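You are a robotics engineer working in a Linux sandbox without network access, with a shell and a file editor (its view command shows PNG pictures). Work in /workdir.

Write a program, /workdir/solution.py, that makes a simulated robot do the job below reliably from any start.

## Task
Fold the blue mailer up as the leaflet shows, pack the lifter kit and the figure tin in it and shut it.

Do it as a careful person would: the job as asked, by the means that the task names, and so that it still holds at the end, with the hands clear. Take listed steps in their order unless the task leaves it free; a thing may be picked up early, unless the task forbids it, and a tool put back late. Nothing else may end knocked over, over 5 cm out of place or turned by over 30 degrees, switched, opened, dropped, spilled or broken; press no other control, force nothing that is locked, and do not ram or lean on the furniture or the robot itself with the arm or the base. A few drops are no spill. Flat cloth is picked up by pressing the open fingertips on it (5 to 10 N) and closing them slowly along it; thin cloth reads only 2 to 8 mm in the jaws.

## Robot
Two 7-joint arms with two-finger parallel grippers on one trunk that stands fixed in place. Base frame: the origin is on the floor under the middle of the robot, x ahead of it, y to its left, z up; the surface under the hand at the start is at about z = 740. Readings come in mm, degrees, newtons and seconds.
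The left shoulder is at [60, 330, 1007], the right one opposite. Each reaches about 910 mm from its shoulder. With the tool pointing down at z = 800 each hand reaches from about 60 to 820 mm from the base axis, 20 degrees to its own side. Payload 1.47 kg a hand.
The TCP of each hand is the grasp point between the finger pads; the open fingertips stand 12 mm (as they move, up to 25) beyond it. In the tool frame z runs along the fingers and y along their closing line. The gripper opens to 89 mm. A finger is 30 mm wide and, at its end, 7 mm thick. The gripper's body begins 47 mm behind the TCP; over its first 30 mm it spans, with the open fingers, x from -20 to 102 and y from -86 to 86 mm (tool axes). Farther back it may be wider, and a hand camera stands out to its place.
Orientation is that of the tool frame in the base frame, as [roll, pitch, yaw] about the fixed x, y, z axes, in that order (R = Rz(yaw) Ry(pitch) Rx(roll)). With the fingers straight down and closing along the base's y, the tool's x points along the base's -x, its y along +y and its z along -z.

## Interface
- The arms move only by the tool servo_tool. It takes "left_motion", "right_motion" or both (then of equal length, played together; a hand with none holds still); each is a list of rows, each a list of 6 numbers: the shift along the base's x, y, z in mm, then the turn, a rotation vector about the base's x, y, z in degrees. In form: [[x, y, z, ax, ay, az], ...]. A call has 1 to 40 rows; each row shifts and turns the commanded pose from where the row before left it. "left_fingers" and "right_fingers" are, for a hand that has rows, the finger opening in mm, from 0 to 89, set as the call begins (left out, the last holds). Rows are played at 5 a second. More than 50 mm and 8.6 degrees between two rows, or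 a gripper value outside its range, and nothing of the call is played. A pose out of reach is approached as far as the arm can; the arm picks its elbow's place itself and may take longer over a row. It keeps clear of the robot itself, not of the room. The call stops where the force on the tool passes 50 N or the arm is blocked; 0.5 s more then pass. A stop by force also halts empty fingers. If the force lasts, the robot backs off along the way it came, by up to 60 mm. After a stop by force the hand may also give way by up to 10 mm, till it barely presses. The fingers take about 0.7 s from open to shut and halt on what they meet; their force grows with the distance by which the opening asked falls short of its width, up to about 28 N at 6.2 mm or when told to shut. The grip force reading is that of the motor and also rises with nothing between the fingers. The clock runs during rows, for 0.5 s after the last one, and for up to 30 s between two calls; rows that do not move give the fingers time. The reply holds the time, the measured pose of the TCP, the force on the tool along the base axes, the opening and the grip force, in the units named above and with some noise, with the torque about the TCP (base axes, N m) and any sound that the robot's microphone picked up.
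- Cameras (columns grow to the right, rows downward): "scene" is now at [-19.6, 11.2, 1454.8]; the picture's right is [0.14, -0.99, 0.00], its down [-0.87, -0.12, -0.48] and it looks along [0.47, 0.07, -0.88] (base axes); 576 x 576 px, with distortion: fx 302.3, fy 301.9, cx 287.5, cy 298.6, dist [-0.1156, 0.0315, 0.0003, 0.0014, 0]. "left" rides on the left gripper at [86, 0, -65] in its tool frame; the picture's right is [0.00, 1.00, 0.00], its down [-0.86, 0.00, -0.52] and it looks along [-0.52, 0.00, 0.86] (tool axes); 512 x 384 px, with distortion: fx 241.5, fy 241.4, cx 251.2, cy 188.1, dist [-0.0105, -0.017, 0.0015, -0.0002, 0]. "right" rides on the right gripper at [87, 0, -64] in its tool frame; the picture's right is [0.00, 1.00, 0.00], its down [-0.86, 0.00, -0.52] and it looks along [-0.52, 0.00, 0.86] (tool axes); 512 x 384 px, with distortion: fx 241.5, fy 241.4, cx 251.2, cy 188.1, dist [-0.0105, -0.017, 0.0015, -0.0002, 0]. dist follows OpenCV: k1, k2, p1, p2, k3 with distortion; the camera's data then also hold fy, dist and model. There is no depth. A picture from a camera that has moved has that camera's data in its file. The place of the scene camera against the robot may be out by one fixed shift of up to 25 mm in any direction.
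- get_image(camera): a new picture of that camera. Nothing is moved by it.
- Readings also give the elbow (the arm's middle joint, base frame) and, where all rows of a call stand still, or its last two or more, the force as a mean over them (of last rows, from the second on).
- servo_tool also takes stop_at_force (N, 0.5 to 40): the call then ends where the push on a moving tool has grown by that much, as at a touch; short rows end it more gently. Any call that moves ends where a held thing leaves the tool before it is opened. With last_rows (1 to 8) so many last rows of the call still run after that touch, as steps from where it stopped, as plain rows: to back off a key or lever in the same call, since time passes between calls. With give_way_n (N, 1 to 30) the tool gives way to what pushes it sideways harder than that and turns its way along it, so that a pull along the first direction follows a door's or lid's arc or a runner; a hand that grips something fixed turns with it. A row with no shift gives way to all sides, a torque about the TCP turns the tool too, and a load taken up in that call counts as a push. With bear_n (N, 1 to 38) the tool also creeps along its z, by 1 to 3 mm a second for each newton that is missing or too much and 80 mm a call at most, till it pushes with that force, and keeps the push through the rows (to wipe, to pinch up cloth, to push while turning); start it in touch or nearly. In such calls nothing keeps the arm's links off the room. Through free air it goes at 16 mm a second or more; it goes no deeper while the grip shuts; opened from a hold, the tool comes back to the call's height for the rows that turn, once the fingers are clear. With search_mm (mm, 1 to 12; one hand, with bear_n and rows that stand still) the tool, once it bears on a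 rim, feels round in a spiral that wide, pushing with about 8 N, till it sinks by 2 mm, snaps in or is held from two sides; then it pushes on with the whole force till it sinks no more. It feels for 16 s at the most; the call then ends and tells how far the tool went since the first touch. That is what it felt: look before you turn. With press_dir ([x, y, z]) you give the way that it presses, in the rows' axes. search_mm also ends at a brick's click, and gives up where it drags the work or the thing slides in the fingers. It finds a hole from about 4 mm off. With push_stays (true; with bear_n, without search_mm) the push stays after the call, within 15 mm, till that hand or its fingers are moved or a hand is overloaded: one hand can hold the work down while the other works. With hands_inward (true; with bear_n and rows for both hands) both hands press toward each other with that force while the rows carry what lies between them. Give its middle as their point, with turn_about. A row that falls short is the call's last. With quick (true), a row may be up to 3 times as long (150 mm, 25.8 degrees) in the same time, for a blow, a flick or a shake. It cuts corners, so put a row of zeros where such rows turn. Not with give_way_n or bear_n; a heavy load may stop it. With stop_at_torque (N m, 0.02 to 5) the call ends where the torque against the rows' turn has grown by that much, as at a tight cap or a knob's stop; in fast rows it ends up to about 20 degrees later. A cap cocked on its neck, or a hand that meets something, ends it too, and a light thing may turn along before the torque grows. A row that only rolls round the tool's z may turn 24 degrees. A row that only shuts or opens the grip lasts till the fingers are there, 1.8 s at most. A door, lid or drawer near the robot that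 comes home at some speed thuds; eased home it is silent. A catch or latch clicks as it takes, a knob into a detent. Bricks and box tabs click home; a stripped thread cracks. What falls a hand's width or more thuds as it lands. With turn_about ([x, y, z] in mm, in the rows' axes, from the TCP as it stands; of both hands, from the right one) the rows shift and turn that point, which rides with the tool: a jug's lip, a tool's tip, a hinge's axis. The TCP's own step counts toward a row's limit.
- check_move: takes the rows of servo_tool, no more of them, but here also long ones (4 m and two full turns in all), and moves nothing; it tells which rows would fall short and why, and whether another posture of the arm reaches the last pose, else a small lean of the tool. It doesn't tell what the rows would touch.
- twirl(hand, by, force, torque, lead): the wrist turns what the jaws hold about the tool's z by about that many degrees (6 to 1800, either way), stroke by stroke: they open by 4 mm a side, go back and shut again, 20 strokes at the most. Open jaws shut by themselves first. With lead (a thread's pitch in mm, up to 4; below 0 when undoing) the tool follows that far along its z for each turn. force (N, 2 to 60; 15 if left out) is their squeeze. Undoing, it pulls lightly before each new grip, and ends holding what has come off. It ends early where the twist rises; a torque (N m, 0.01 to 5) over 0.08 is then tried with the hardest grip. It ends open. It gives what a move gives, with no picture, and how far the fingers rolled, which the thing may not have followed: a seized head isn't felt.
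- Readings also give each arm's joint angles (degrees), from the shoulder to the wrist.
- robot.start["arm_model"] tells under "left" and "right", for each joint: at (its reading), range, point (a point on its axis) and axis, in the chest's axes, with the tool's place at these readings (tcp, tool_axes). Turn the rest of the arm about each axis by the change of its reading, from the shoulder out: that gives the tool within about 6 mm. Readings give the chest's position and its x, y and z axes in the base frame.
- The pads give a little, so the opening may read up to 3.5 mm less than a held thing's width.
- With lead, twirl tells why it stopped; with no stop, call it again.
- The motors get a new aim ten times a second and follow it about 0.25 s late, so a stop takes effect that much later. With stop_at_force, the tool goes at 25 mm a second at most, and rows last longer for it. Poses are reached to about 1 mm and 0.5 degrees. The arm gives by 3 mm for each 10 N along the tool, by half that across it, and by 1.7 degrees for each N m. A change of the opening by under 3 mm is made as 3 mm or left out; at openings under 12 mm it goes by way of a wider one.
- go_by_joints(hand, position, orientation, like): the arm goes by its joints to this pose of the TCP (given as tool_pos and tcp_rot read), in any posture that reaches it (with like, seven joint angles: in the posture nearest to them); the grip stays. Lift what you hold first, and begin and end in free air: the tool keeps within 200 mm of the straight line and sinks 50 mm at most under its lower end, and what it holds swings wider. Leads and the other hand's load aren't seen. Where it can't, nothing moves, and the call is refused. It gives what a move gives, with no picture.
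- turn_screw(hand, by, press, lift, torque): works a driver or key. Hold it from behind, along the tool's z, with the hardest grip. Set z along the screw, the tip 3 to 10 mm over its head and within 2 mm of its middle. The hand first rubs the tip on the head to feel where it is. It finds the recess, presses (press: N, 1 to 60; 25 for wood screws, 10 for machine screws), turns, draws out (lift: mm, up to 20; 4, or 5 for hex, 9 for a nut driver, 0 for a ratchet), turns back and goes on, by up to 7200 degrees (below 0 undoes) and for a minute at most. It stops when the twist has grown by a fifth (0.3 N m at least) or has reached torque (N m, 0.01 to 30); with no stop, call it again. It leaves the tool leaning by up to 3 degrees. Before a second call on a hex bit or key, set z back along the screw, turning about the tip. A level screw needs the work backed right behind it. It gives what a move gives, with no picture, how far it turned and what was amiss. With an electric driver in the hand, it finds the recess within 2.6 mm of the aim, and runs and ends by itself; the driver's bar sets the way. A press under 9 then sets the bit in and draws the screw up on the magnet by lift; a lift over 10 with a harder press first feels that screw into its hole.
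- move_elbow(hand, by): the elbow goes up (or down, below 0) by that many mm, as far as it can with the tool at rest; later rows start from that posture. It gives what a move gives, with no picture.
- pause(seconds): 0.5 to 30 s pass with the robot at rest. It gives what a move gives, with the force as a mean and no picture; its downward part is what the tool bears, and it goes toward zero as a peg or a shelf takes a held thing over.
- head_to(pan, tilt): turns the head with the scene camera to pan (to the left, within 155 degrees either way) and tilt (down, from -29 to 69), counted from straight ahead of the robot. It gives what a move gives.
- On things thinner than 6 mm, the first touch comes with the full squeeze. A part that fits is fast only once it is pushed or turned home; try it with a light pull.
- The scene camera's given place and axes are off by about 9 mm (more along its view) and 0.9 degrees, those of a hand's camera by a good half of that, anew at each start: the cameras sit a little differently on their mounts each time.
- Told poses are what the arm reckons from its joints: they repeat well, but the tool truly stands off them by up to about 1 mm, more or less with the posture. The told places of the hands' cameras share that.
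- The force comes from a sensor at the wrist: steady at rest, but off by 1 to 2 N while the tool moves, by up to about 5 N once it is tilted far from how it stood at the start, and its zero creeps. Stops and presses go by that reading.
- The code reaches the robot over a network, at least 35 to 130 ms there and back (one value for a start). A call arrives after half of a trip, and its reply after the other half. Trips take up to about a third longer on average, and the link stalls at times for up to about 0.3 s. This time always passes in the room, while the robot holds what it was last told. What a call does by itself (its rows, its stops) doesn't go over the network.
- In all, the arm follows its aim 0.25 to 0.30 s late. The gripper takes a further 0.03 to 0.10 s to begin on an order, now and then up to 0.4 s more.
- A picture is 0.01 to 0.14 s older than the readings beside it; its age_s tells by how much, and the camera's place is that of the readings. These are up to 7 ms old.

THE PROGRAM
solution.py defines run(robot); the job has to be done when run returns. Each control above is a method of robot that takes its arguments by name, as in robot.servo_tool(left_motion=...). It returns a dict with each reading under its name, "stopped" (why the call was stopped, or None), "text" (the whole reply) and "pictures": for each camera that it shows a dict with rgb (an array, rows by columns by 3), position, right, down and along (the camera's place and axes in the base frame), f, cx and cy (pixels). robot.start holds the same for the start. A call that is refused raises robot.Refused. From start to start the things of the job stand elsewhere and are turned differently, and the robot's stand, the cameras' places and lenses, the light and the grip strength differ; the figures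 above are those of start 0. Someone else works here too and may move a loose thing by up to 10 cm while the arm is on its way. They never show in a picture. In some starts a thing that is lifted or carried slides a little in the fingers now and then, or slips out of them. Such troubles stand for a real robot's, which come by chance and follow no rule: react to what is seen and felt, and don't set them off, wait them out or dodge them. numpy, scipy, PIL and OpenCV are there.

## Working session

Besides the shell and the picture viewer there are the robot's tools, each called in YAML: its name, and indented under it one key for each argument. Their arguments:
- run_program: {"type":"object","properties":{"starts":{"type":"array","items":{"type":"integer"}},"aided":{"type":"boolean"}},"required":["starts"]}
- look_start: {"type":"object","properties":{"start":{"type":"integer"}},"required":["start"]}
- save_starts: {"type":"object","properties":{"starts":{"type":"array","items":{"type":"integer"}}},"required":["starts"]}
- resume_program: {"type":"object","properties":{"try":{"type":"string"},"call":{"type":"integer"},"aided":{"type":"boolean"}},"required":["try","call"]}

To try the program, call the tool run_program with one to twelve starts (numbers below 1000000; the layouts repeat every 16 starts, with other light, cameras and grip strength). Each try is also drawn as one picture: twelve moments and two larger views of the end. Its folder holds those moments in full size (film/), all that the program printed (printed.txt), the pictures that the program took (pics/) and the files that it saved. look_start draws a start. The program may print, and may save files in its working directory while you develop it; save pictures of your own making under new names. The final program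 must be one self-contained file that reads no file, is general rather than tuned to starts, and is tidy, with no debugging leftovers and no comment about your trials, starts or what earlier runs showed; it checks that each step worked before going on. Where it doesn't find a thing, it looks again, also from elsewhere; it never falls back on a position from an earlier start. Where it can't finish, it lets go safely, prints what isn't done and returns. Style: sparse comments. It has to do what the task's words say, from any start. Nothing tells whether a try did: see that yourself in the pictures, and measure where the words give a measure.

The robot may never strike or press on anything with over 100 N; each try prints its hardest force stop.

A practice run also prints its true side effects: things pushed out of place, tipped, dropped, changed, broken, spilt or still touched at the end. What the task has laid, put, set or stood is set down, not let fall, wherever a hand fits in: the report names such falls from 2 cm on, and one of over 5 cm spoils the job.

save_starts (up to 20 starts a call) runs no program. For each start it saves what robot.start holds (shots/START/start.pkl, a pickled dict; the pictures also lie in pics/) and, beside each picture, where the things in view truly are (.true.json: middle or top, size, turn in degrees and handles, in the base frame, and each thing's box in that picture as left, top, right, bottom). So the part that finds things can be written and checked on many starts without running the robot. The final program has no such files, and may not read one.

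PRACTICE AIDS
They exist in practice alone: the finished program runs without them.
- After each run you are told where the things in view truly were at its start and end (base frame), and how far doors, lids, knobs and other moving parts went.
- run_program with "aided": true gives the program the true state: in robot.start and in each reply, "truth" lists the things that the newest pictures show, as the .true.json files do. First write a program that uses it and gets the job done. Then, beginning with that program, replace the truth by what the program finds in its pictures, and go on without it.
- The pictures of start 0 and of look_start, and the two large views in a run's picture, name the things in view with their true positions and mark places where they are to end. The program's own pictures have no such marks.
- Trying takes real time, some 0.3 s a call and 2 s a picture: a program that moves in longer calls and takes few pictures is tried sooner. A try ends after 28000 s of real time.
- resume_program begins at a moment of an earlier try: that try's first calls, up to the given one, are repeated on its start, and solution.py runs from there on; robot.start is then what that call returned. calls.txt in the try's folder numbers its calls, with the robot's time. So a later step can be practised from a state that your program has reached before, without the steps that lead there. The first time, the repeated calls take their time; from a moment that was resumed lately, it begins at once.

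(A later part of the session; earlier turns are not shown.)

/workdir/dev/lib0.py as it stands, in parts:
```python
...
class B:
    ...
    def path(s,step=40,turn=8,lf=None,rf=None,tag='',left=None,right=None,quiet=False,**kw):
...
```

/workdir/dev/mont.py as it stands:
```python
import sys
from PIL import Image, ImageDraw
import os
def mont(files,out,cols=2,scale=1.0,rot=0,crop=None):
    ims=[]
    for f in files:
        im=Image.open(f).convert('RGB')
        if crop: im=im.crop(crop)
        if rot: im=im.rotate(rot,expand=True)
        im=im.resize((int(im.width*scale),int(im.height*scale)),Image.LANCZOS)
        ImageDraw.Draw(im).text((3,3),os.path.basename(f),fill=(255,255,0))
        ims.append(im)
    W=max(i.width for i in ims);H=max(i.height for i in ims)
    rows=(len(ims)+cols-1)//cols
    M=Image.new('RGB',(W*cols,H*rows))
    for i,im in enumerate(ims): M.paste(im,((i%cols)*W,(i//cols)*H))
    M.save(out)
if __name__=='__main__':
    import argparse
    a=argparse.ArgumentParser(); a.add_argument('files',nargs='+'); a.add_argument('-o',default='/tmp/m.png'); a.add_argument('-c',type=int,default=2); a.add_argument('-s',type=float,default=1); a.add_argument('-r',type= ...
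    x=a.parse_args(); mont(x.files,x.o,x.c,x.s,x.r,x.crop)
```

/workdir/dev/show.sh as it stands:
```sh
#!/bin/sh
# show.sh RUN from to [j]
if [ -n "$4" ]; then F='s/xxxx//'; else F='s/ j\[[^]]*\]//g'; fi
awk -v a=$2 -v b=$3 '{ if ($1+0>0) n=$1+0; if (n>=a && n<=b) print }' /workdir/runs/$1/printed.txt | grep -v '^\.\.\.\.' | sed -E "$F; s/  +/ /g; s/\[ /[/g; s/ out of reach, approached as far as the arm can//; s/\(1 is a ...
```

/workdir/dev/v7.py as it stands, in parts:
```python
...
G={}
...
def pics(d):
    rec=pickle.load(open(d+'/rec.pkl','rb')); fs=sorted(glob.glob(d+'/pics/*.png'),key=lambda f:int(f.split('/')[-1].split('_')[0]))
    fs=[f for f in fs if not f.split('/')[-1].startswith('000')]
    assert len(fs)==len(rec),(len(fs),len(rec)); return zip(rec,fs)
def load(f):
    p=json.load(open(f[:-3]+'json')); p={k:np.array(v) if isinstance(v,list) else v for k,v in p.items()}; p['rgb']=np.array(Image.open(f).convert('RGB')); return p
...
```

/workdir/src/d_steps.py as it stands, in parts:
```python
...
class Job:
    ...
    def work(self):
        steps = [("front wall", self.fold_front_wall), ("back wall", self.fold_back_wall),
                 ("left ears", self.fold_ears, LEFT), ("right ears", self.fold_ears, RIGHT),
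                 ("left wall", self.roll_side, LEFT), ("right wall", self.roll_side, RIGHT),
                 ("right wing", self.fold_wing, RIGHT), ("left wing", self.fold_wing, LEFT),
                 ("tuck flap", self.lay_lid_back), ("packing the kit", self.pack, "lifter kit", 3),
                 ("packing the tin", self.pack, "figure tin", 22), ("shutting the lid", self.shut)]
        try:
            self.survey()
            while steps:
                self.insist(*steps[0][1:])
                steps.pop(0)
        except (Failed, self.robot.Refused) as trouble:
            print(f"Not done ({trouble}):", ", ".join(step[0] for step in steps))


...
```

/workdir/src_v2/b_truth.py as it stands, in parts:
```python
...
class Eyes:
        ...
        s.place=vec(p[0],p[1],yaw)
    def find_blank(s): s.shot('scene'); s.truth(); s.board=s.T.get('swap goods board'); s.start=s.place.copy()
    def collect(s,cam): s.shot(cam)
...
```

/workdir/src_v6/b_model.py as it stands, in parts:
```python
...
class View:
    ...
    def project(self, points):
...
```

```bash
cd /workdir; for s in 273 282 280 276; do echo == $s; dev/show.sh 062_start$s 28 47; done; ls runs/062_start273/pics | head -200 | tr '\n' ' '
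```

```text
== 273
28 reach_over_blank:834<fold_front_wall:917 go_by_joints left [-37 34 60 117 9 67 -15] [233.9, 405.0, 1236.1] 
29 reach_over_blank:835<fold_front_wall:917 go_by_joints right [-11 14 82 134 -26 36 27] [147.0, -294.0, 1289.0] 
32 LOOK confirm:742<fold_front_wall:917 [334.3 108.3 -28.1] err [0.3 0.3 -0.1] q [294 8] 0s
33 feel_for:758<fold_front_wall:917 l[98. -5.7 28.9] e[-0.3 -0.8 -0.1] F[0. 0.1 1.7] w0.0 
34 feel_for:759<fold_front_wall:917 l[97.8 -5.7 26.6] e[-0.2 -0. 13.7] F[-0.3 0.3 2.4] w0.0 touch
35 draw_blank:844<fold_front_wall:917 l[97.9 -5.6 26.1] e[0.1 0. 2. ] F[-1.3 0.5 5.5] w0.0 
36 feel_for:758<fold_front_wall:917 r[-39.8 -24.4 34.5] e[0.1 -0.2 -0.5] F[0.2 -0.2 0. ] w0.0 
37 feel_for:759<fold_front_wall:917 r[-39.7 -24.1 29.3] e[0.2 0.3 10.8] F[0.1 -0.3 0.5] w0.0 touch
38 draw_blank:844<fold_front_wall:917 r[-39.7 -24.1 29.2] e[0. 0. 2.4] F[0.4 -1.5 4.7] w0.0 
39 slide:830<fold_front_wall:917 l[99.7 76. 26.7] e[-0.1 0.7 2.6] F[1. -1.3 3.9] w0.0 r[-12.4 -7.9 29.2] e[-2.7 1.6 2.4] F[-2.2 -0.5 5.5] w0.0 
40 draw_blank:846<fold_front_wall:917 l[100.5 105. 116.7] e[0.6 -0.4 2.6] F[-0.2 -0.5 1.2] w0.0 r[-9.6 -39.9 116.6] e[0.2 -0.3 -0.2] F[0.4 -0.1 0.2] w0.0 
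41 rest:752<fold_front_wall:917 l[113.4 19.9 116. ] e[0.2 0.2 -0.7] F[-0.1 -0.1 1.2] w0.0 r[-54.9 -50. 116.7] e[-0.2 0.4 0.1] F[-0.1 -0.1 0. ] w0.0 
42 rest:754<fold_front_wall:917 go_by_joints left [-145 45 120 144 16 77 -107] [-69.0, 475.0, 1232.9] 
43 rest:754<fold_front_wall:917 go_by_joints right [-94 63 117 159 -12 28 -55] [87.0, -584.0, 1160.9] 
44 rest:755<fold_front_wall:917 l[-8.4 200. 260.1] e[0.1 0.4 0. ] F[-0.3 -0.5 1.1] w88.8 r[-21.4 -199.6 260.3] e[0.1 0.1 -0.2] F[0.1 -0. 0.2] w88.8 
47 LOOK gather:802<fold_front_wall:917 [360.6 121.3 -18.6] err [-0.4 0.3 0.4] q [756 7] 0s
== 282
28 reach_over_blank:834<fold_front_wall:917 go_by_joints left [-39 35 56 111 4 76 -23] [238.0, 417.0, 1229.1] 
29 reach_over_blank:835<fold_front_wall:917 go_by_joints right [40 20 34 115 -21 40 30] [150.0, -217.8, 1267.8] 
32 LOOK confirm:742<fold_front_wall:917 [356.6 178.7 -34.5] err [-0.4 -0.3 -0.5] q [334 19] 0s
33 feel_for:758<fold_front_wall:917 l[98.4 -4.7 28. ] e[0.1 0.1 -1. ] F[0.5 -0.4 -0.6] w0.0 
34 feel_for:759<fold_front_wall:917 l[98.5 -5.2 26.8] e[0.1 -0.4 14.8] F[0.2 -0.1 0.2] w0.0 touch
35 draw_blank:844<fold_front_wall:917 l[98.5 -4.8 26.1] e[-0. 0.4 1.8] F[-0.6 -0. 3.6] w0.0 
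36 feel_for:758<fold_front_wall:917 r[-40.1 -23.4 35.3] e[-0.1 0.8 0.3] F[0.4 0.4 0.2] w0.0 
37 feel_for:759<fold_front_wall:917 r[-41. -24.3 29.3] e[-0.8 -0.9 10. ] F[0.4 -0.1 0.2] w0.0 touch
38 draw_blank:844<fold_front_wall:917 r[-40.9 -23.8 29.2] e[0.1 0.6 2.4] F[-0.2 -0.2 2.9] w0.0 
39 slide:830<fold_front_wall:917 l[82. 43.6 26.6] e[0.3 0.1 2.3] F[1.8 -1.4 2.1] w0.0 r[-19.5 -52.7 29.4] e[-0.5 2.1 2.6] F[-1.2 1.9 4.9] w0.0 
40 draw_blank:846<fold_front_wall:917 l[82. 73.5 116.2] e[0.3 0. 1.9] F[0.9 -0. -1. ] w0.0 r[-17.8 -84.9 116.6] e[1.3 -0.1 -0.2] F[0.4 0.1 -0.6] w0.0 
41 rest:752<fold_front_wall:917 l[116.4 18.7 116. ] e[-0.1 -0.1 -0.2] F[0.7 -0.7 -0.9] w0.0 r[-57.8 -49.2 116.5] e[0.1 0.1 -0.1] F[0.3 -0.1 -0.5] w0.0 
42 rest:754<fold_front_wall:917 go_by_joints left [-145 41 114 138 15 82 -112] [-56.9, 470.0, 1241.9] 
43 rest:754<fold_front_wall:917 go_by_joints right [-85 59 115 157 -14 21 -49] [127.9, -564.0, 1178.0] 
44 rest:755<fold_front_wall:917 l[1.8 200.2 260.1] e[-0.4 -0.2 -0.2] F[0.9 -0.3 -0.9] w88.8 r[-11.5 -199.6 260.3] e[0.1 0.2 0.1] F[0.2 -0.3 -0.5] w88.3 
47 LOOK gather:802<fold_front_wall:917 [358.4 173.5 -29.4] err [0.4 -0.5 -0.4] q [747 12] 0s
== 280
28 reach_over_blank:834<fold_front_wall:917 go_by_joints left [-27 37 52 108 10 67 -12] [258.9, 384.1, 1222.1] 
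29 reach_over_blank:835<fold_front_wall:917 go_by_joints right [-32 18 96 138 -30 37 21] [161.0, -331.9, 1286.8] 
32 LOOK confirm:742<fold_front_wall:917 [370.1 71.7 -25.6] err [1.1 0.7 0.4] q [355 14] 0s
33 feel_for:758<fold_front_wall:917 l[97.8 -5.3 28.6] e[-0.5 -0.4 -0.4] F[0.2 -0.6 -1.7] w0.0 
34 feel_for:759<fold_front_wall:917 l[97.7 -5.4 27.2] e[-0.1 -0. 14.6] F[0.3 -0.5 -0.1] w0.0 touch
35 draw_blank:844<fold_front_wall:917 l[97.4 -5.3 26.3] e[-0.3 0.1 1.6] F[-1. 0.1 3.1] w0.0 
36 feel_for:758<fold_front_wall:917 r[-40.4 -24.4 35.2] e[-0.5 -0.2 0.2] F[-0.2 0. 0.2] w0.0 
37 feel_for:759<fold_front_wall:917 r[-40.8 -24.7 29.4] e[-0.3 -0.3 10.2] F[0.1 0.2 0.8] w0.0 touch
38 draw_blank:844<fold_front_wall:917 r[-40.8 -24.6 29.2] e[-0. 0.1 2.3] F[0.4 -1.6 5.2] w0.0 
39 slide:830<fold_front_wall:917 l[86.2 93.5 27.2] e[0. 0.8 2.5] F[1. -1.9 1.9] w0.0 r[-28.9 11.6 29. ] e[-1.3 0.2 2.1] F[-1.3 -2.1 6.6] w0.0 
40 draw_blank:846<fold_front_wall:917 l[86.4 123.3 116.8] e[0.3 0.7 2.1] F[0.3 0. -0.9] w0.0 r[-27.5 -18.8 116. ] e[0.1 -0.1 -0.9] F[-0.1 0.2 -0.1] w0.0 
41 rest:752<fold_front_wall:917 l[111.5 21.1 116. ] e[-0.6 -0.6 -0.8] F[0.1 -0.3 -1.1] w0.0 r[-54.5 -51.2 116. ] e[0.1 0.2 0. ] F[0.2 -0.1 0.1] w0.0 
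42 rest:754<fold_front_wall:917 go_by_joints left [-138 44 116 142 16 73 -106] [-45.9, 489.1, 1234.9] 
43 rest:754<fold_front_wall:917 go_by_joints right [-93 62 114 155 -12 30 -58] [95.0, -582.1, 1162.1] 
44 rest:755<fold_front_wall:917 l[-12.9 200.4 260.1] e[0.7 -0. -0.4] F[0.2 -0.4 -0.8] w88.4 r[-26.8 -199.3 260.4] e[0. 0.2 -0.1] F[0.1 0.1 0. ] w88.8 
47 LOOK gather:802<fold_front_wall:917 [392.7 102.2 -18.5] err [0.7 0.2 0.5] q [749 7] 0s
== 276
28 reach_over_blank:834<fold_front_wall:917 go_by_joints left [-75 30 91 145 20 40 -2] [149.0, 456.0, 1262.0] 
29 reach_over_blank:835<fold_front_wall:917 go_by_joints right [-62 24 125 151 -25 36 -10] [139.9, -390.0, 1287.0] 
32 LOOK confirm:742<fold_front_wall:917 [303.8 73.4 2.9] err [0.8 0.4 -0.1] q [294 23] 0s
33 feel_for:758<fold_front_wall:917 l[97.7 -5.5 29.4] e[-0.6 -0.7 0.4] F[0.4 -0.2 0.7] w0.0 
34 feel_for:759<fold_front_wall:917 l[97.8 -5.4 26.8] e[0.1 0.1 13.4] F[0.1 -0.2 1.2] w0.0 touch
35 draw_blank:844<fold_front_wall:917 l[97.5 -5.2 25.9] e[-0.3 0.2 1.6] F[-0.8 0.2 5. ] w0.0 
36 feel_for:758<fold_front_wall:917 r[-40.4 -24.6 35.1] e[-0.4 -0.3 0.1] F[-0.3 0. 0.1] w0.0 
37 feel_for:759<fold_front_wall:917 r[-40.6 -24.6 29.6] e[-0.2 0. 10.5] F[-0.3 0.3 0.5] w0.0 touch
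38 draw_blank:844<fold_front_wall:917 r[-40.6 -24.5 29.3] e[0. 0.1 2.2] F[-1.5 -1.5 6.4] w0.0 
39 slide:830<fold_front_wall:917 l[198.1 75.5 26.2] e[-0.2 0.9 1.9] F[-0.8 -0.4 2.7] w0.0 r[60.2 57.5 29.4] e[0.6 -0.2 2.3] F[-3.2 -1.6 7.4] w0.0 
40 draw_blank:846<fold_front_wall:917 l[198.5 105.6 115.7] e[0.3 1. 1.4] F[0.1 -0.3 0. ] w0.0 r[60. 27.4 116.9] e[0.4 -0.3 -0.2] F[-0.5 0.4 0. ] w0.0 
41 rest:752<fold_front_wall:917 l[97.6 25.2 115.5] e[0.1 -0.4 -0.2] F[0.1 -0.3 0.3] w0.0 r[-39.6 -54.9 116.9] e[-0. -0.1 0. ] F[-0.3 0.2 0.3] w0.0 
42 rest:754<fold_front_wall:917 go_by_joints left [-135 40 110 135 16 78 -110] [-28.9, 488.0, 1243.2] 
43 rest:754<fold_front_wall:917 go_by_joints right [-83 58 111 152 -12 24 -54] [137.9, -560.0, 1179.0] 
44 rest:755<fold_front_wall:917 l[-13. 200.8 260.1] e[0.5 -0. -0.4] F[0.1 -0. 0.3] w88.7 r[-27.1 -198.9 260.1] e[0.3 0.2 -0.1] F[-0.8 1.2 0.5] w88.7 
47 LOOK gather:802<fold_front_wall:917 [384.2 143.6 0.9] err [-0.8 0.6 -0.1] q [765 7] 0s
000_left.json 000_left.png 000_right.json 000_right.png 000_scene.json 000_scene.png 007_scene.json 007_scene.png 009_left.json 009_left.png 012_left.json 012_left.png 014_left.json 014_left.png 018_right.json 018_right.png 020_right.json 020_right.png 023_right.json 023_right.png 025_scene.json 025_scene.png 031_left.json 031_left.png 032_right.json 032_right.png 033_scene.json 033_scene.png 037_left.json 037_left.png 038_right.json 038_right.png 039_scene.json 039_scene.png 055_left.json 055_left.png 056_right.json 056_right.png 057_scene.json 057_scene.png 061_left.json 061_left.png 062_right.json 062_right.png 063_scene.json 063_scene.png 067_left.json 067_left.png 068_right.json 068_right.png 069_scene.json 069_scene.png 081_left.json 081_left.png 082_right.json 082_right.png 083_scene.json 083_scene.png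 097_left.json 097_left.png 098_right.json 098_right.png 099_scene.json 099_scene.png 101_left.json 101_left.png 102_right.json 102_right.png 103_scene.json 103_scene.png 113_left.json 113_left.png 114_right.json 114_right.png 115_scene.json 115_scene.png 121_left.json 121_left.png 122_right.json 122_right.png 123_scene.json 123_scene.png 134_left.json 134_left.png 135_right.json 135_right.png 136_scene.json 136_scene.png 138_scene.json 138_scene.png 139_scene.json 139_scene.png 144_left.json 144_left.png 145_right.json 145_right.png 146_scene.json 146_scene.png 150_left.json 150_left.png 151_right.json 151_right.png 152_scene.json 152_scene.png 154_left.json 154_left.png 155_right.json 155_right.png 156_scene.json 156_scene.png 179_left.json 179_left.png 180_right.json 180_right.png 181_scene.json 181_scene.png 183_left.json 183_left.png 184_right.json 184_right.png 185_scene.json 185_scene.png 189_left.json 189_left.png 190_right.json 190_right.png 191_scene.json 191_scene.png 213_left.json 213_left.png 214_right.json 214_right.png 215_scene.json 215_scene.png 217_left.json 217_left.png 218_right.json 218_right.png 219_scene.json 219_scene.png 223_left.json 223_left.png 224_right.json 224_right.png 225_scene.json 225_scene.png 250_left.json 250_left.png 251_right.json 251_right.png 252_scene.json 252_scene.png 257_left.json 257_left.png 258_right.json 258_right.png 259_scene.json 259_scene.png 261_left.json 261_left.png 262_right.json 262_right.png 263_scene.json 263_scene.png 267_left.json 267_left.png 268_right.json 268_right.png 269_scene.json 269_scene.png 293_left.json 293_left.png 294_right.json 294_right.png 295_scene.json 295_scene.png 306_left.json 306_left.png 307_right.json 307_right.png 308_scene.json 308_scene.png 313_left.json 313_left.png 314_right.json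 314_right.png 315_scene.json 315_scene.png 317_left.json 317_left.png 318_right.json 318_right.png 319_scene.json 319_scene.png 323_left.json 323_left.png 324_right.json 324_right.png 325_scene.json 325_scene.png 
```

```bash
cd /workdir; ls runs/062_start273/pics | grep png | tail -50 | head -16 | tr '\n' ' '; f=$(ls runs/062_start273/pics/*_right.png | awk -F/ '{split($NF,a,"_"); if (a[1]+0>330) print}' | head -4); echo $f; python3 dev/mont.py $f -c 2 -s 1 -o /tmp/m.png
```

```text
342_scene.png 357_left.png 358_right.png 359_scene.png 361_right.png 363_right.png 365_right.png 367_right.png 372_left.png 373_right.png 374_scene.png 379_left.png 380_right.png 381_scene.png 382_right.png 383_left.png runs/062_start273/pics/337_right.png runs/062_start273/pics/341_right.png runs/062_start273/pics/358_right.png runs/062_start273/pics/361_right.png
```

```bash
cd /workdir/runs/062_start273/pics; python3 /workdir/dev/mont.py 361_right.png 363_right.png 365_right.png 367_right.png -c 2 -s 1 -o /tmp/m.png
```

```text
(no output)
```

View /tmp/m.png

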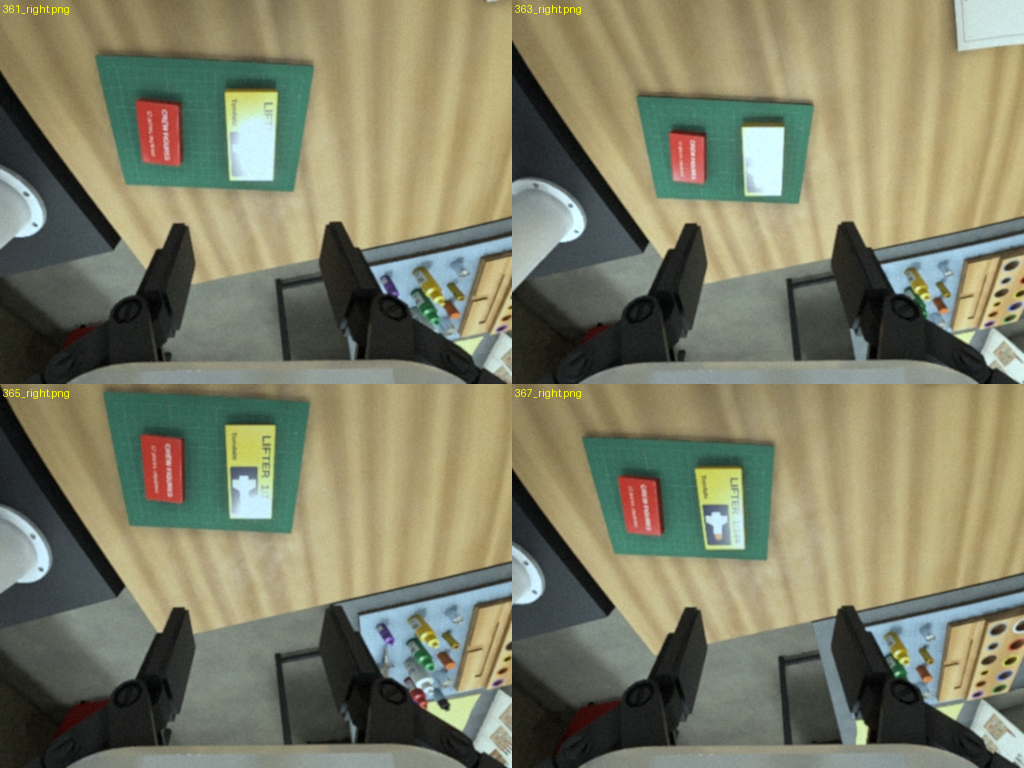

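```bash
cd /workdir; cat dev/v7.py; python3 - <<'EOF'
import cv2,numpy as np
np.set_printoptions(precision=2,suppress=True)
for n,pts in(('361',[(255,150),(240,100),(228,120),(270,95),(205,120),(400,100),(145,140),(236,165)]),('365',[(255,120),(240,48),(228,80),(205,120),(400,100),(240,90)]),('367',[(225,130),(200,95),(228,150),(175,120),(400,100),(200,130)])):
    im=cv2.GaussianBlur(np.float32(cv2.imread(f'runs/062_start273/pics/{n}_right.png')[...,::-1]),(0,0),0.7)
    for x,y in pts: print(n,(x,y),im[y,x].round(),-np.diff(np.log(im[y,x]+4)))
EOF
python3 - <<'EOF'
import cv2,numpy as np,glob
np.set_printoptions(precision=2,suppress=True)
# brightest pixels per camera, per run: shows the cast
for d in sorted(glob.glob('/workdir/runs/0(59|60|62)*'.replace('(59|60|62)','[56][029]'))):
    out=[]
    for cam in('right','left','scene'):
        fs=sorted(glob.glob(f'{d}/pics/*_{cam}.png'))[:8]
        if not fs: continue
        px=np.vstack([cv2.GaussianBlur(np.float32(cv2.imread(f)[...,::-1]),(0,0),1.5).reshape(-1,3) for f in fs])
        b=px[px.min(1)>=np.percentile(px.min(1),99.8)]; out.append((np.median(b,0).round(),-np.diff(np.log(np.median(b,0)+4))))
    print(d[-12:],*out)
EOF
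```

```text
import sys,glob,pickle,json,numpy as np
from PIL import Image
G={}
exec(''.join(open(f'/workdir/src/{n}.py').read()+'\n' for n in('a_head','b_model','b_eyes')),G)
np.set_printoptions(precision=1,suppress=True,linewidth=200)
def pics(d):
    rec=pickle.load(open(d+'/rec.pkl','rb')); fs=sorted(glob.glob(d+'/pics/*.png'),key=lambda f:int(f.split('/')[-1].split('_')[0]))
    fs=[f for f in fs if not f.split('/')[-1].startswith('000')]
    assert len(fs)==len(rec),(len(fs),len(rec)); return zip(rec,fs)
def load(f):
    p=json.load(open(f[:-3]+'json')); p={k:np.array(v) if isinstance(v,list) else v for k,v in p.items()}; p['rgb']=np.array(Image.open(f).convert('RGB')); return p
if __name__=='__main__':
  for d in sys.argv[1:]:
    S=pickle.load(open(d+'/snap.pkl','rb')); e=G['Eyes'](None); e.inland=np.float32(S['maps'][0]); T={}
    for r,f in pics(d):
        T.update(r['truth'])
        w=r['where'].split(':')[0]
        if w not in('pick','lies_in_box','seek','sight'): continue
        st=S[r['n']]; v=G['View'](r['cam'],load(f),st['mounts'][e.CAMERAS.index(r['cam'])],0.66); out=''
        for name in G['GOODS']:
            t=T.get(name)
            if not t: continue
            x=e.spot(name,v,t['centre'][2]-t['size'][2]/2-740)
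            out+=f" | {name[-3:]} {e.miss:.2f} "+(str(x[0]-t['centre']+[0,0,t['size'][2]/2])+f" {(x[1]-t['yaw']+90)%180-90:.1f}" if x else '-')
        print(d[-3:],r['n'],w,r['cam'],out)
361 (255, 150) [210. 246. 254.] [-0.16 -0.03]
361 (240, 100) [207. 219. 124.] [-0.06  0.55]
361 (228, 120) [206. 228. 155.] [-0.1   0.38]
361 (270, 95) [208. 227. 135.] [-0.09  0.51]
361 (205, 120) [ 64. 114.  97.] [-0.55  0.15]
361 (400, 100) [191. 179. 132.] [0.06 0.3 ]
361 (145, 140) [187.  68.  58.] [0.98 0.15]
361 (236, 165) [188. 213. 227.] [-0.12 -0.06]
365 (255, 120) [207. 243. 255.] [-0.16 -0.05]
365 (240, 48) [197. 202. 104.] [-0.02  0.65]
365 (228, 80) [193. 201. 106.] [-0.04  0.63]
365 (205, 120) [ 63. 117.  99.] [-0.59  0.16]
365 (400, 100) [179. 164. 118.] [0.08 0.32]
365 (240, 90) [102. 118. 135.] [-0.14 -0.13]
367 (225, 130) [202. 233. 229.] [-0.14  0.02]
367 (200, 95) [207. 214. 102.] [-0.03  0.72]
367 (228, 150) [206. 239. 243.] [-0.15 -0.02]
367 (175, 120) [ 65. 114.  98.] [-0.54  0.15]
367 (400, 100) [166. 152. 108.] [0.09 0.33]
367 (200, 130) [183. 210. 228.] [-0.14 -0.08]
s/050_start0 (array([239., 226., 206.], dtype=float32), array([0.05, 0.09], dtype=float32)) (array([243., 226., 202.], dtype=float32), array([0.07, 0.11], dtype=float32)) (array([250., 248., 251.], dtype=float32), array([ 0.01, -0.01], dtype=float32))
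/050_start11 (array([228., 227., 220.], dtype=float32), array([0.  , 0.03], dtype=float32)) (array([218., 195., 174.], dtype=float32), array([0.11, 0.11], dtype=float32)) (array([255., 255., 255.], dtype=float32), array([-0.,  0.], dtype=float32))
s/050_start2 (array([222., 218., 211.], dtype=float32), array([0.02, 0.03], dtype=float32)) (array([212., 208., 208.], dtype=float32), array([ 0.02, -0.  ], dtype=float32)) (array([255., 255., 255.], dtype=float32), array([-0.,  0.], dtype=float32))
s/050_start5 (array([233., 212., 190.], dtype=float32), array([0.09, 0.11], dtype=float32)) (array([254., 254., 252.], dtype=float32), array([0.  , 0.01], dtype=float32)) (array([254., 253., 248.], dtype=float32), array([0.01, 0.02], dtype=float32))
s/052_start5 (array([251., 247., 243.], dtype=float32), array([0.01, 0.02], dtype=float32))
059_start256 (array([193., 185., 168.], dtype=float32), array([0.04, 0.09], dtype=float32)) (array([254., 252., 229.], dtype=float32), array([0.01, 0.09], dtype=float32)) (array([244., 251., 251.], dtype=float32), array([-0.03,  0.  ], dtype=float32))
059_start257 (array([242., 229., 210.], dtype=float32), array([0.06, 0.08], dtype=float32)) (array([232., 222., 207.], dtype=float32), array([0.04, 0.07], dtype=float32)) (array([255., 255., 254.], dtype=float32), array([-0.,  0.], dtype=float32))
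059_start258 (array([254., 251., 237.], dtype=float32), array([0.01, 0.05], dtype=float32)) (array([227., 223., 217.], dtype=float32), array([0.02, 0.03], dtype=float32)) (array([254., 254., 254.], dtype=float32), array([0., 0.], dtype=float32))
059_start259 (array([227., 223., 207.], dtype=float32), array([0.02, 0.07], dtype=float32)) (array([230., 226., 211.], dtype=float32), array([0.01, 0.07], dtype=float32)) (array([255., 255., 255.], dtype=float32), array([0., 0.], dtype=float32))
059_start264 (array([225., 206., 180.], dtype=float32), array([0.09, 0.13], dtype=float32)) (array([250., 235., 211.], dtype=float32), array([0.06, 0.11], dtype=float32)) (array([248., 253., 249.], dtype=float32), array([-0.02,  0.01], dtype=float32))
059_start269 (array([247., 230., 201.], dtype=float32), array([0.07, 0.13], dtype=float32)) (array([231., 206., 175.], dtype=float32), array([0.11, 0.16], dtype=float32)) (array([255., 255., 255.], dtype=float32), array([-0.,  0.], dtype=float32))
060_start258 (array([254., 245., 234.], dtype=float32), array([0.04, 0.04], dtype=float32)) (array([226., 223., 215.], dtype=float32), array([0.01, 0.04], dtype=float32)) (array([254., 254., 254.], dtype=float32), array([0., 0.], dtype=float32))
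060_start260 (array([249., 230., 216.], dtype=float32), array([0.08, 0.06], dtype=float32)) (array([228., 213., 200.], dtype=float32), array([0.07, 0.06], dtype=float32)) (array([253., 247., 244.], dtype=float32), array([0.02, 0.01], dtype=float32))
060_start262 (array([219., 217., 199.], dtype=float32), array([0.01, 0.08], dtype=float32)) (array([246., 233., 213.], dtype=float32), array([0.05, 0.09], dtype=float32)) (array([255., 255., 254.], dtype=float32), array([-0.,  0.], dtype=float32))
060_start263 (array([241., 223., 190.], dtype=float32), array([0.08, 0.16], dtype=float32)) (array([254., 254., 251.], dtype=float32), array([0.  , 0.01], dtype=float32)) (array([249., 251., 250.], dtype=float32), array([-0.,  0.], dtype=float32))
060_start265 (array([236., 220., 204.], dtype=float32), array([0.07, 0.08], dtype=float32)) (array([251., 237., 216.], dtype=float32), array([0.06, 0.09], dtype=float32)) (array([254., 254., 254.], dtype=float32), array([0., 0.], dtype=float32))
060_start266 (array([246., 235., 216.], dtype=float32), array([0.05, 0.08], dtype=float32)) (array([238., 224., 208.], dtype=float32), array([0.06, 0.07], dtype=float32)) (array([254., 254., 250.], dtype=float32), array([-0.  ,  0.02], dtype=float32))
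060_start267 (array([254., 249., 237.], dtype=float32), array([0.02, 0.05], dtype=float32)) (array([228., 222., 225.], dtype=float32), array([ 0.02, -0.01], dtype=float32)) (array([255., 255., 255.], dtype=float32), array([-0.,  0.], dtype=float32))
060_start268 (array([244., 242., 219.], dtype=float32), array([0.01, 0.1 ], dtype=float32)) (array([254., 253., 232.], dtype=float32), array([0.  , 0.09], dtype=float32)) (array([255., 255., 255.], dtype=float32), array([0., 0.], dtype=float32))
060_start270 (array([238., 225., 212.], dtype=float32), array([0.06, 0.06], dtype=float32)) (array([206., 199., 195.], dtype=float32), array([0.04, 0.02], dtype=float32)) (array([219., 215., 209.], dtype=float32), array([0.02, 0.03], dtype=float32))
060_start271 (array([254., 249., 227.], dtype=float32), array([0.02, 0.09], dtype=float32)) (array([220., 223., 215.], dtype=float32), array([-0.01,  0.04], dtype=float32)) (array([255., 255., 255.], dtype=float32), array([0., 0.], dtype=float32))
062_start273 (array([226., 254., 254.], dtype=float32), array([-0.12, -0.  ], dtype=float32)) (array([253., 248., 223.], dtype=float32), array([0.02, 0.1 ], dtype=float32)) (array([246., 244., 242.], dtype=float32), array([0.01, 0.01], dtype=float32))
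062_start274 (array([244., 247., 239.], dtype=float32), array([-0.01,  0.03], dtype=float32)) (array([254., 254., 246.], dtype=float32), array([0.  , 0.03], dtype=float32)) (array([246., 245., 245.], dtype=float32), array([ 0., -0.], dtype=float32))
062_start276 (array([229., 230., 218.], dtype=float32), array([-0.  ,  0.05], dtype=float32)) (array([238., 232., 222.], dtype=float32), array([0.03, 0.04], dtype=float32)) (array([242., 248., 253.], dtype=float32), array([-0.02, -0.02], dtype=float32))
062_start277 (array([252., 243., 229.], dtype=float32), array([0.04, 0.06], dtype=float32)) (array([255., 251., 226.], dtype=float32), array([0.01, 0.1 ], dtype=float32)) (array([242., 243., 241.], dtype=float32), array([-0.01,  0.01], dtype=float32))
062_start280 (array([226., 217., 214.], dtype=float32), array([0.04, 0.01], dtype=float32)) (array([254., 253., 241.], dtype=float32), array([0.  , 0.05], dtype=float32)) (array([255., 255., 255.], dtype=float32), array([0., 0.], dtype=float32))
062_start282 (array([242., 224., 198.], dtype=float32), array([0.08, 0.12], dtype=float32)) (array([243., 235., 208.], dtype=float32), array([0.03, 0.12], dtype=float32)) (array([254., 254., 254.], dtype=float32), array([0., 0.], dtype=float32))
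```

```bash
cd /workdir; cat > dev/v8.py <<'EOF'
import sys; sys.path.insert(0,'/workdir/dev')
from v7 import *
import cv2
np.set_printoptions(precision=2)
face0=np.moveaxis(np.mgrid[-100:250:10,-60:61:10,3:4],0,-1)[:,:,0]
rows=[]
for d in sorted(glob.glob('/workdir/runs/05[789]*')+glob.glob('/workdir/runs/06[02]*')):
    try: S=pickle.load(open(d+'/snap.pkl','rb')); L=pickle.load(open(d+'/looks.pkl','rb')); P=list(pics(d))
    except Exception as e: continue
    st=S[L[0]['n']]; p=L[0]['after']; face=np.r_[p[:2],740]+face0@G['turn'](G['Z'],p[2]).T
    out={}
    for r,f in P:
        if r['n']>20: break
        v=G['View'](r['cam'],load(f),st['mounts'][G['Eyes'].CAMERAS.index(r['cam'])],0.66)
        c=G['sample'](v.rgb,v.project(face)).reshape(-1,3); t=(c[:,0]+c[:,1]+4)/(2*c[:,2]+4); c=c[(t<0.85)&(c[:,2]>0)]
        out.setdefault(r['cam'],[]).append(c)
    col={k:np.median(-np.diff(np.log(np.vstack(c)+4)),0) for k,c in out.items()}
    y={}
    for r,f in P:
        t=r['truth'].get('figure tin'); k=r['truth'].get('swap goods board')
        if r['cam']=='right' and 'pack' in r['where'] and 'sight' in r['where'] and t and k and 'w' not in y:
            v=G['View']('right',load(f),st['mounts'][1],0.66)
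            pts=np.array(k['centre'])+[0,0,5]+np.moveaxis(np.mgrid[-60:61:10,-60:61:10,0:1],0,-1)[:,:,0]
            c=-np.diff(np.log(G['sample'](v.rgb,v.project(pts)).reshape(-1,3)+4)); y['w']=np.median(c[c[:,0]<-0.25],0)
    print(d[-3:],col['left'],col['right'],col['scene'],np.median(np.vstack(out['right']),0),'board',y.get('w'),'w' in y and y['w']-col['right'])
EOF
export OMP_NUM_THREADS=1; python3 dev/v8.py
```

```text
224 [-0.28 -0.25] [-0.28 -0.22] [-0.3  -0.25] [ 93.54 125.84 158.53] board None False
226 [-0.24 -0.25] [-0.3  -0.28] [-0.34 -0.31] [ 75.79 103.44 139.13] board None False
229 [-0.33 -0.33] [-0.33 -0.3 ] [-0.34 -0.33] [ 88.28 125.38 171.07] board None False
232 [-0.23 -0.24] [-0.27 -0.24] [-0.28 -0.26] [ 94.67 125.58 160.09] board None False
227 [-0.29 -0.26] [-0.36 -0.3 ] [-0.28 -0.26] [ 79.06 115.04 157.5 ] board None False
240 [-0.28 -0.25] [-0.25 -0.23] [-0.3  -0.28] [ 88.54 115.53 146.4 ] board None False
245 [-0.3  -0.25] [-0.3  -0.25] [-0.29 -0.25] [ 74.02 101.79 132.93] board None False
248 [-0.32 -0.28] [-0.31 -0.27] [-0.33 -0.28] [ 79.6  109.19 144.25] board None False
256 [-0.29 -0.22] [-0.32 -0.24] [-0.34 -0.28] [ 64.51  89.47 115.16] board None False
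257 [-0.32 -0.27] [-0.3  -0.26] [-0.31 -0.27] [ 82.8  113.19 148.2 ] board None False
258 [-0.33 -0.26] [-0.31 -0.24] [-0.27 -0.23] [ 88.16 122.21 156.96] board None False
259 [-0.36 -0.28] [-0.36 -0.28] [-0.34 -0.28] [ 72.09 104.38 139.79] board None False
264 [-0.3  -0.26] [-0.29 -0.24] [-0.32 -0.26] [ 77.27 104.5  134.68] board None False
269 [-0.27 -0.22] [-0.31 -0.24] [-0.31 -0.24] [ 90.16 124.4  159.62] board None False
258 [-0.33 -0.26] [-0.31 -0.24] [-0.27 -0.23] [ 88.13 122.23 157.03] board [-0.36  0.28] [-0.06  0.52]
260 [-0.27 -0.26] [-0.27 -0.25] [-0.26 -0.26] [ 85.3  112.86 146.82] board [-0.34  0.27] [-0.07  0.52]
262 [-0.34 -0.27] [-0.36 -0.29] [-0.33 -0.28] [ 73.44 107.54 144.8 ] board [-0.44  0.24] [-0.07  0.53]
263 [-0.32 -0.24] [-0.31 -0.23] [-0.32 -0.26] [ 74.64 103.39 132.29] board [-0.39  0.3 ] [-0.08  0.53]
265 [-0.31 -0.27] [-0.3  -0.26] [-0.31 -0.26] [ 83.07 113.82 148.89] board [-0.37  0.26] [-0.07  0.52]
266 [-0.32 -0.28] [-0.34 -0.29] [-0.28 -0.26] [ 84.84 120.35 162.65] board None False
267 [-0.35 -0.31] [-0.35 -0.31] [-0.35 -0.33] [ 80.3  115.58 159.84] board [-0.41  0.21] [-0.06  0.52]
268 [-0.3  -0.21] [-0.36 -0.25] [-0.26 -0.21] [ 80.05 115.59 149.9 ] board [-0.42  0.28] [-0.05  0.53]
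270 [-0.32 -0.28] [-0.31 -0.29] [-0.29 -0.28] [ 74.57 102.13 137.44] board [-0.37  0.24] [-0.06  0.53]
271 [-0.38 -0.28] [-0.3  -0.23] [-0.34 -0.26] [ 85.92 116.57 147.85] board [-0.37  0.3 ] [-0.07  0.53]
273 [-0.33 -0.26] [-0.49 -0.36] [-0.31 -0.27] [ 67.33 112.54 163.96] board [-0.55  0.16] [-0.07  0.52]
274 [-0.28 -0.25] [-0.32 -0.27] [-0.28 -0.27] [ 87.75 122.01 161.58] board [-0.38  0.25] [-0.06  0.53]
276 [-0.37 -0.29] [-0.38 -0.27] [-0.39 -0.33] [ 77.82 115.69 152.97] board [-0.45  0.24] [-0.07  0.51]
277 [-0.24 -0.23] [-0.3  -0.26] [-0.31 -0.27] [ 91.47 124.91 162.28] board [-0.37  0.26] [-0.07  0.51]
280 [-0.33 -0.3 ] [-0.33 -0.32] [-0.32 -0.31] [ 75.32 106.04 147.68] board [-0.39  0.19] [-0.06  0.51]
282 [-0.34 -0.25] [-0.3  -0.24] [-0.33 -0.25] [ 76.39 104.18 134.46] board [-0.36  0.29] [-0.06  0.53]
```

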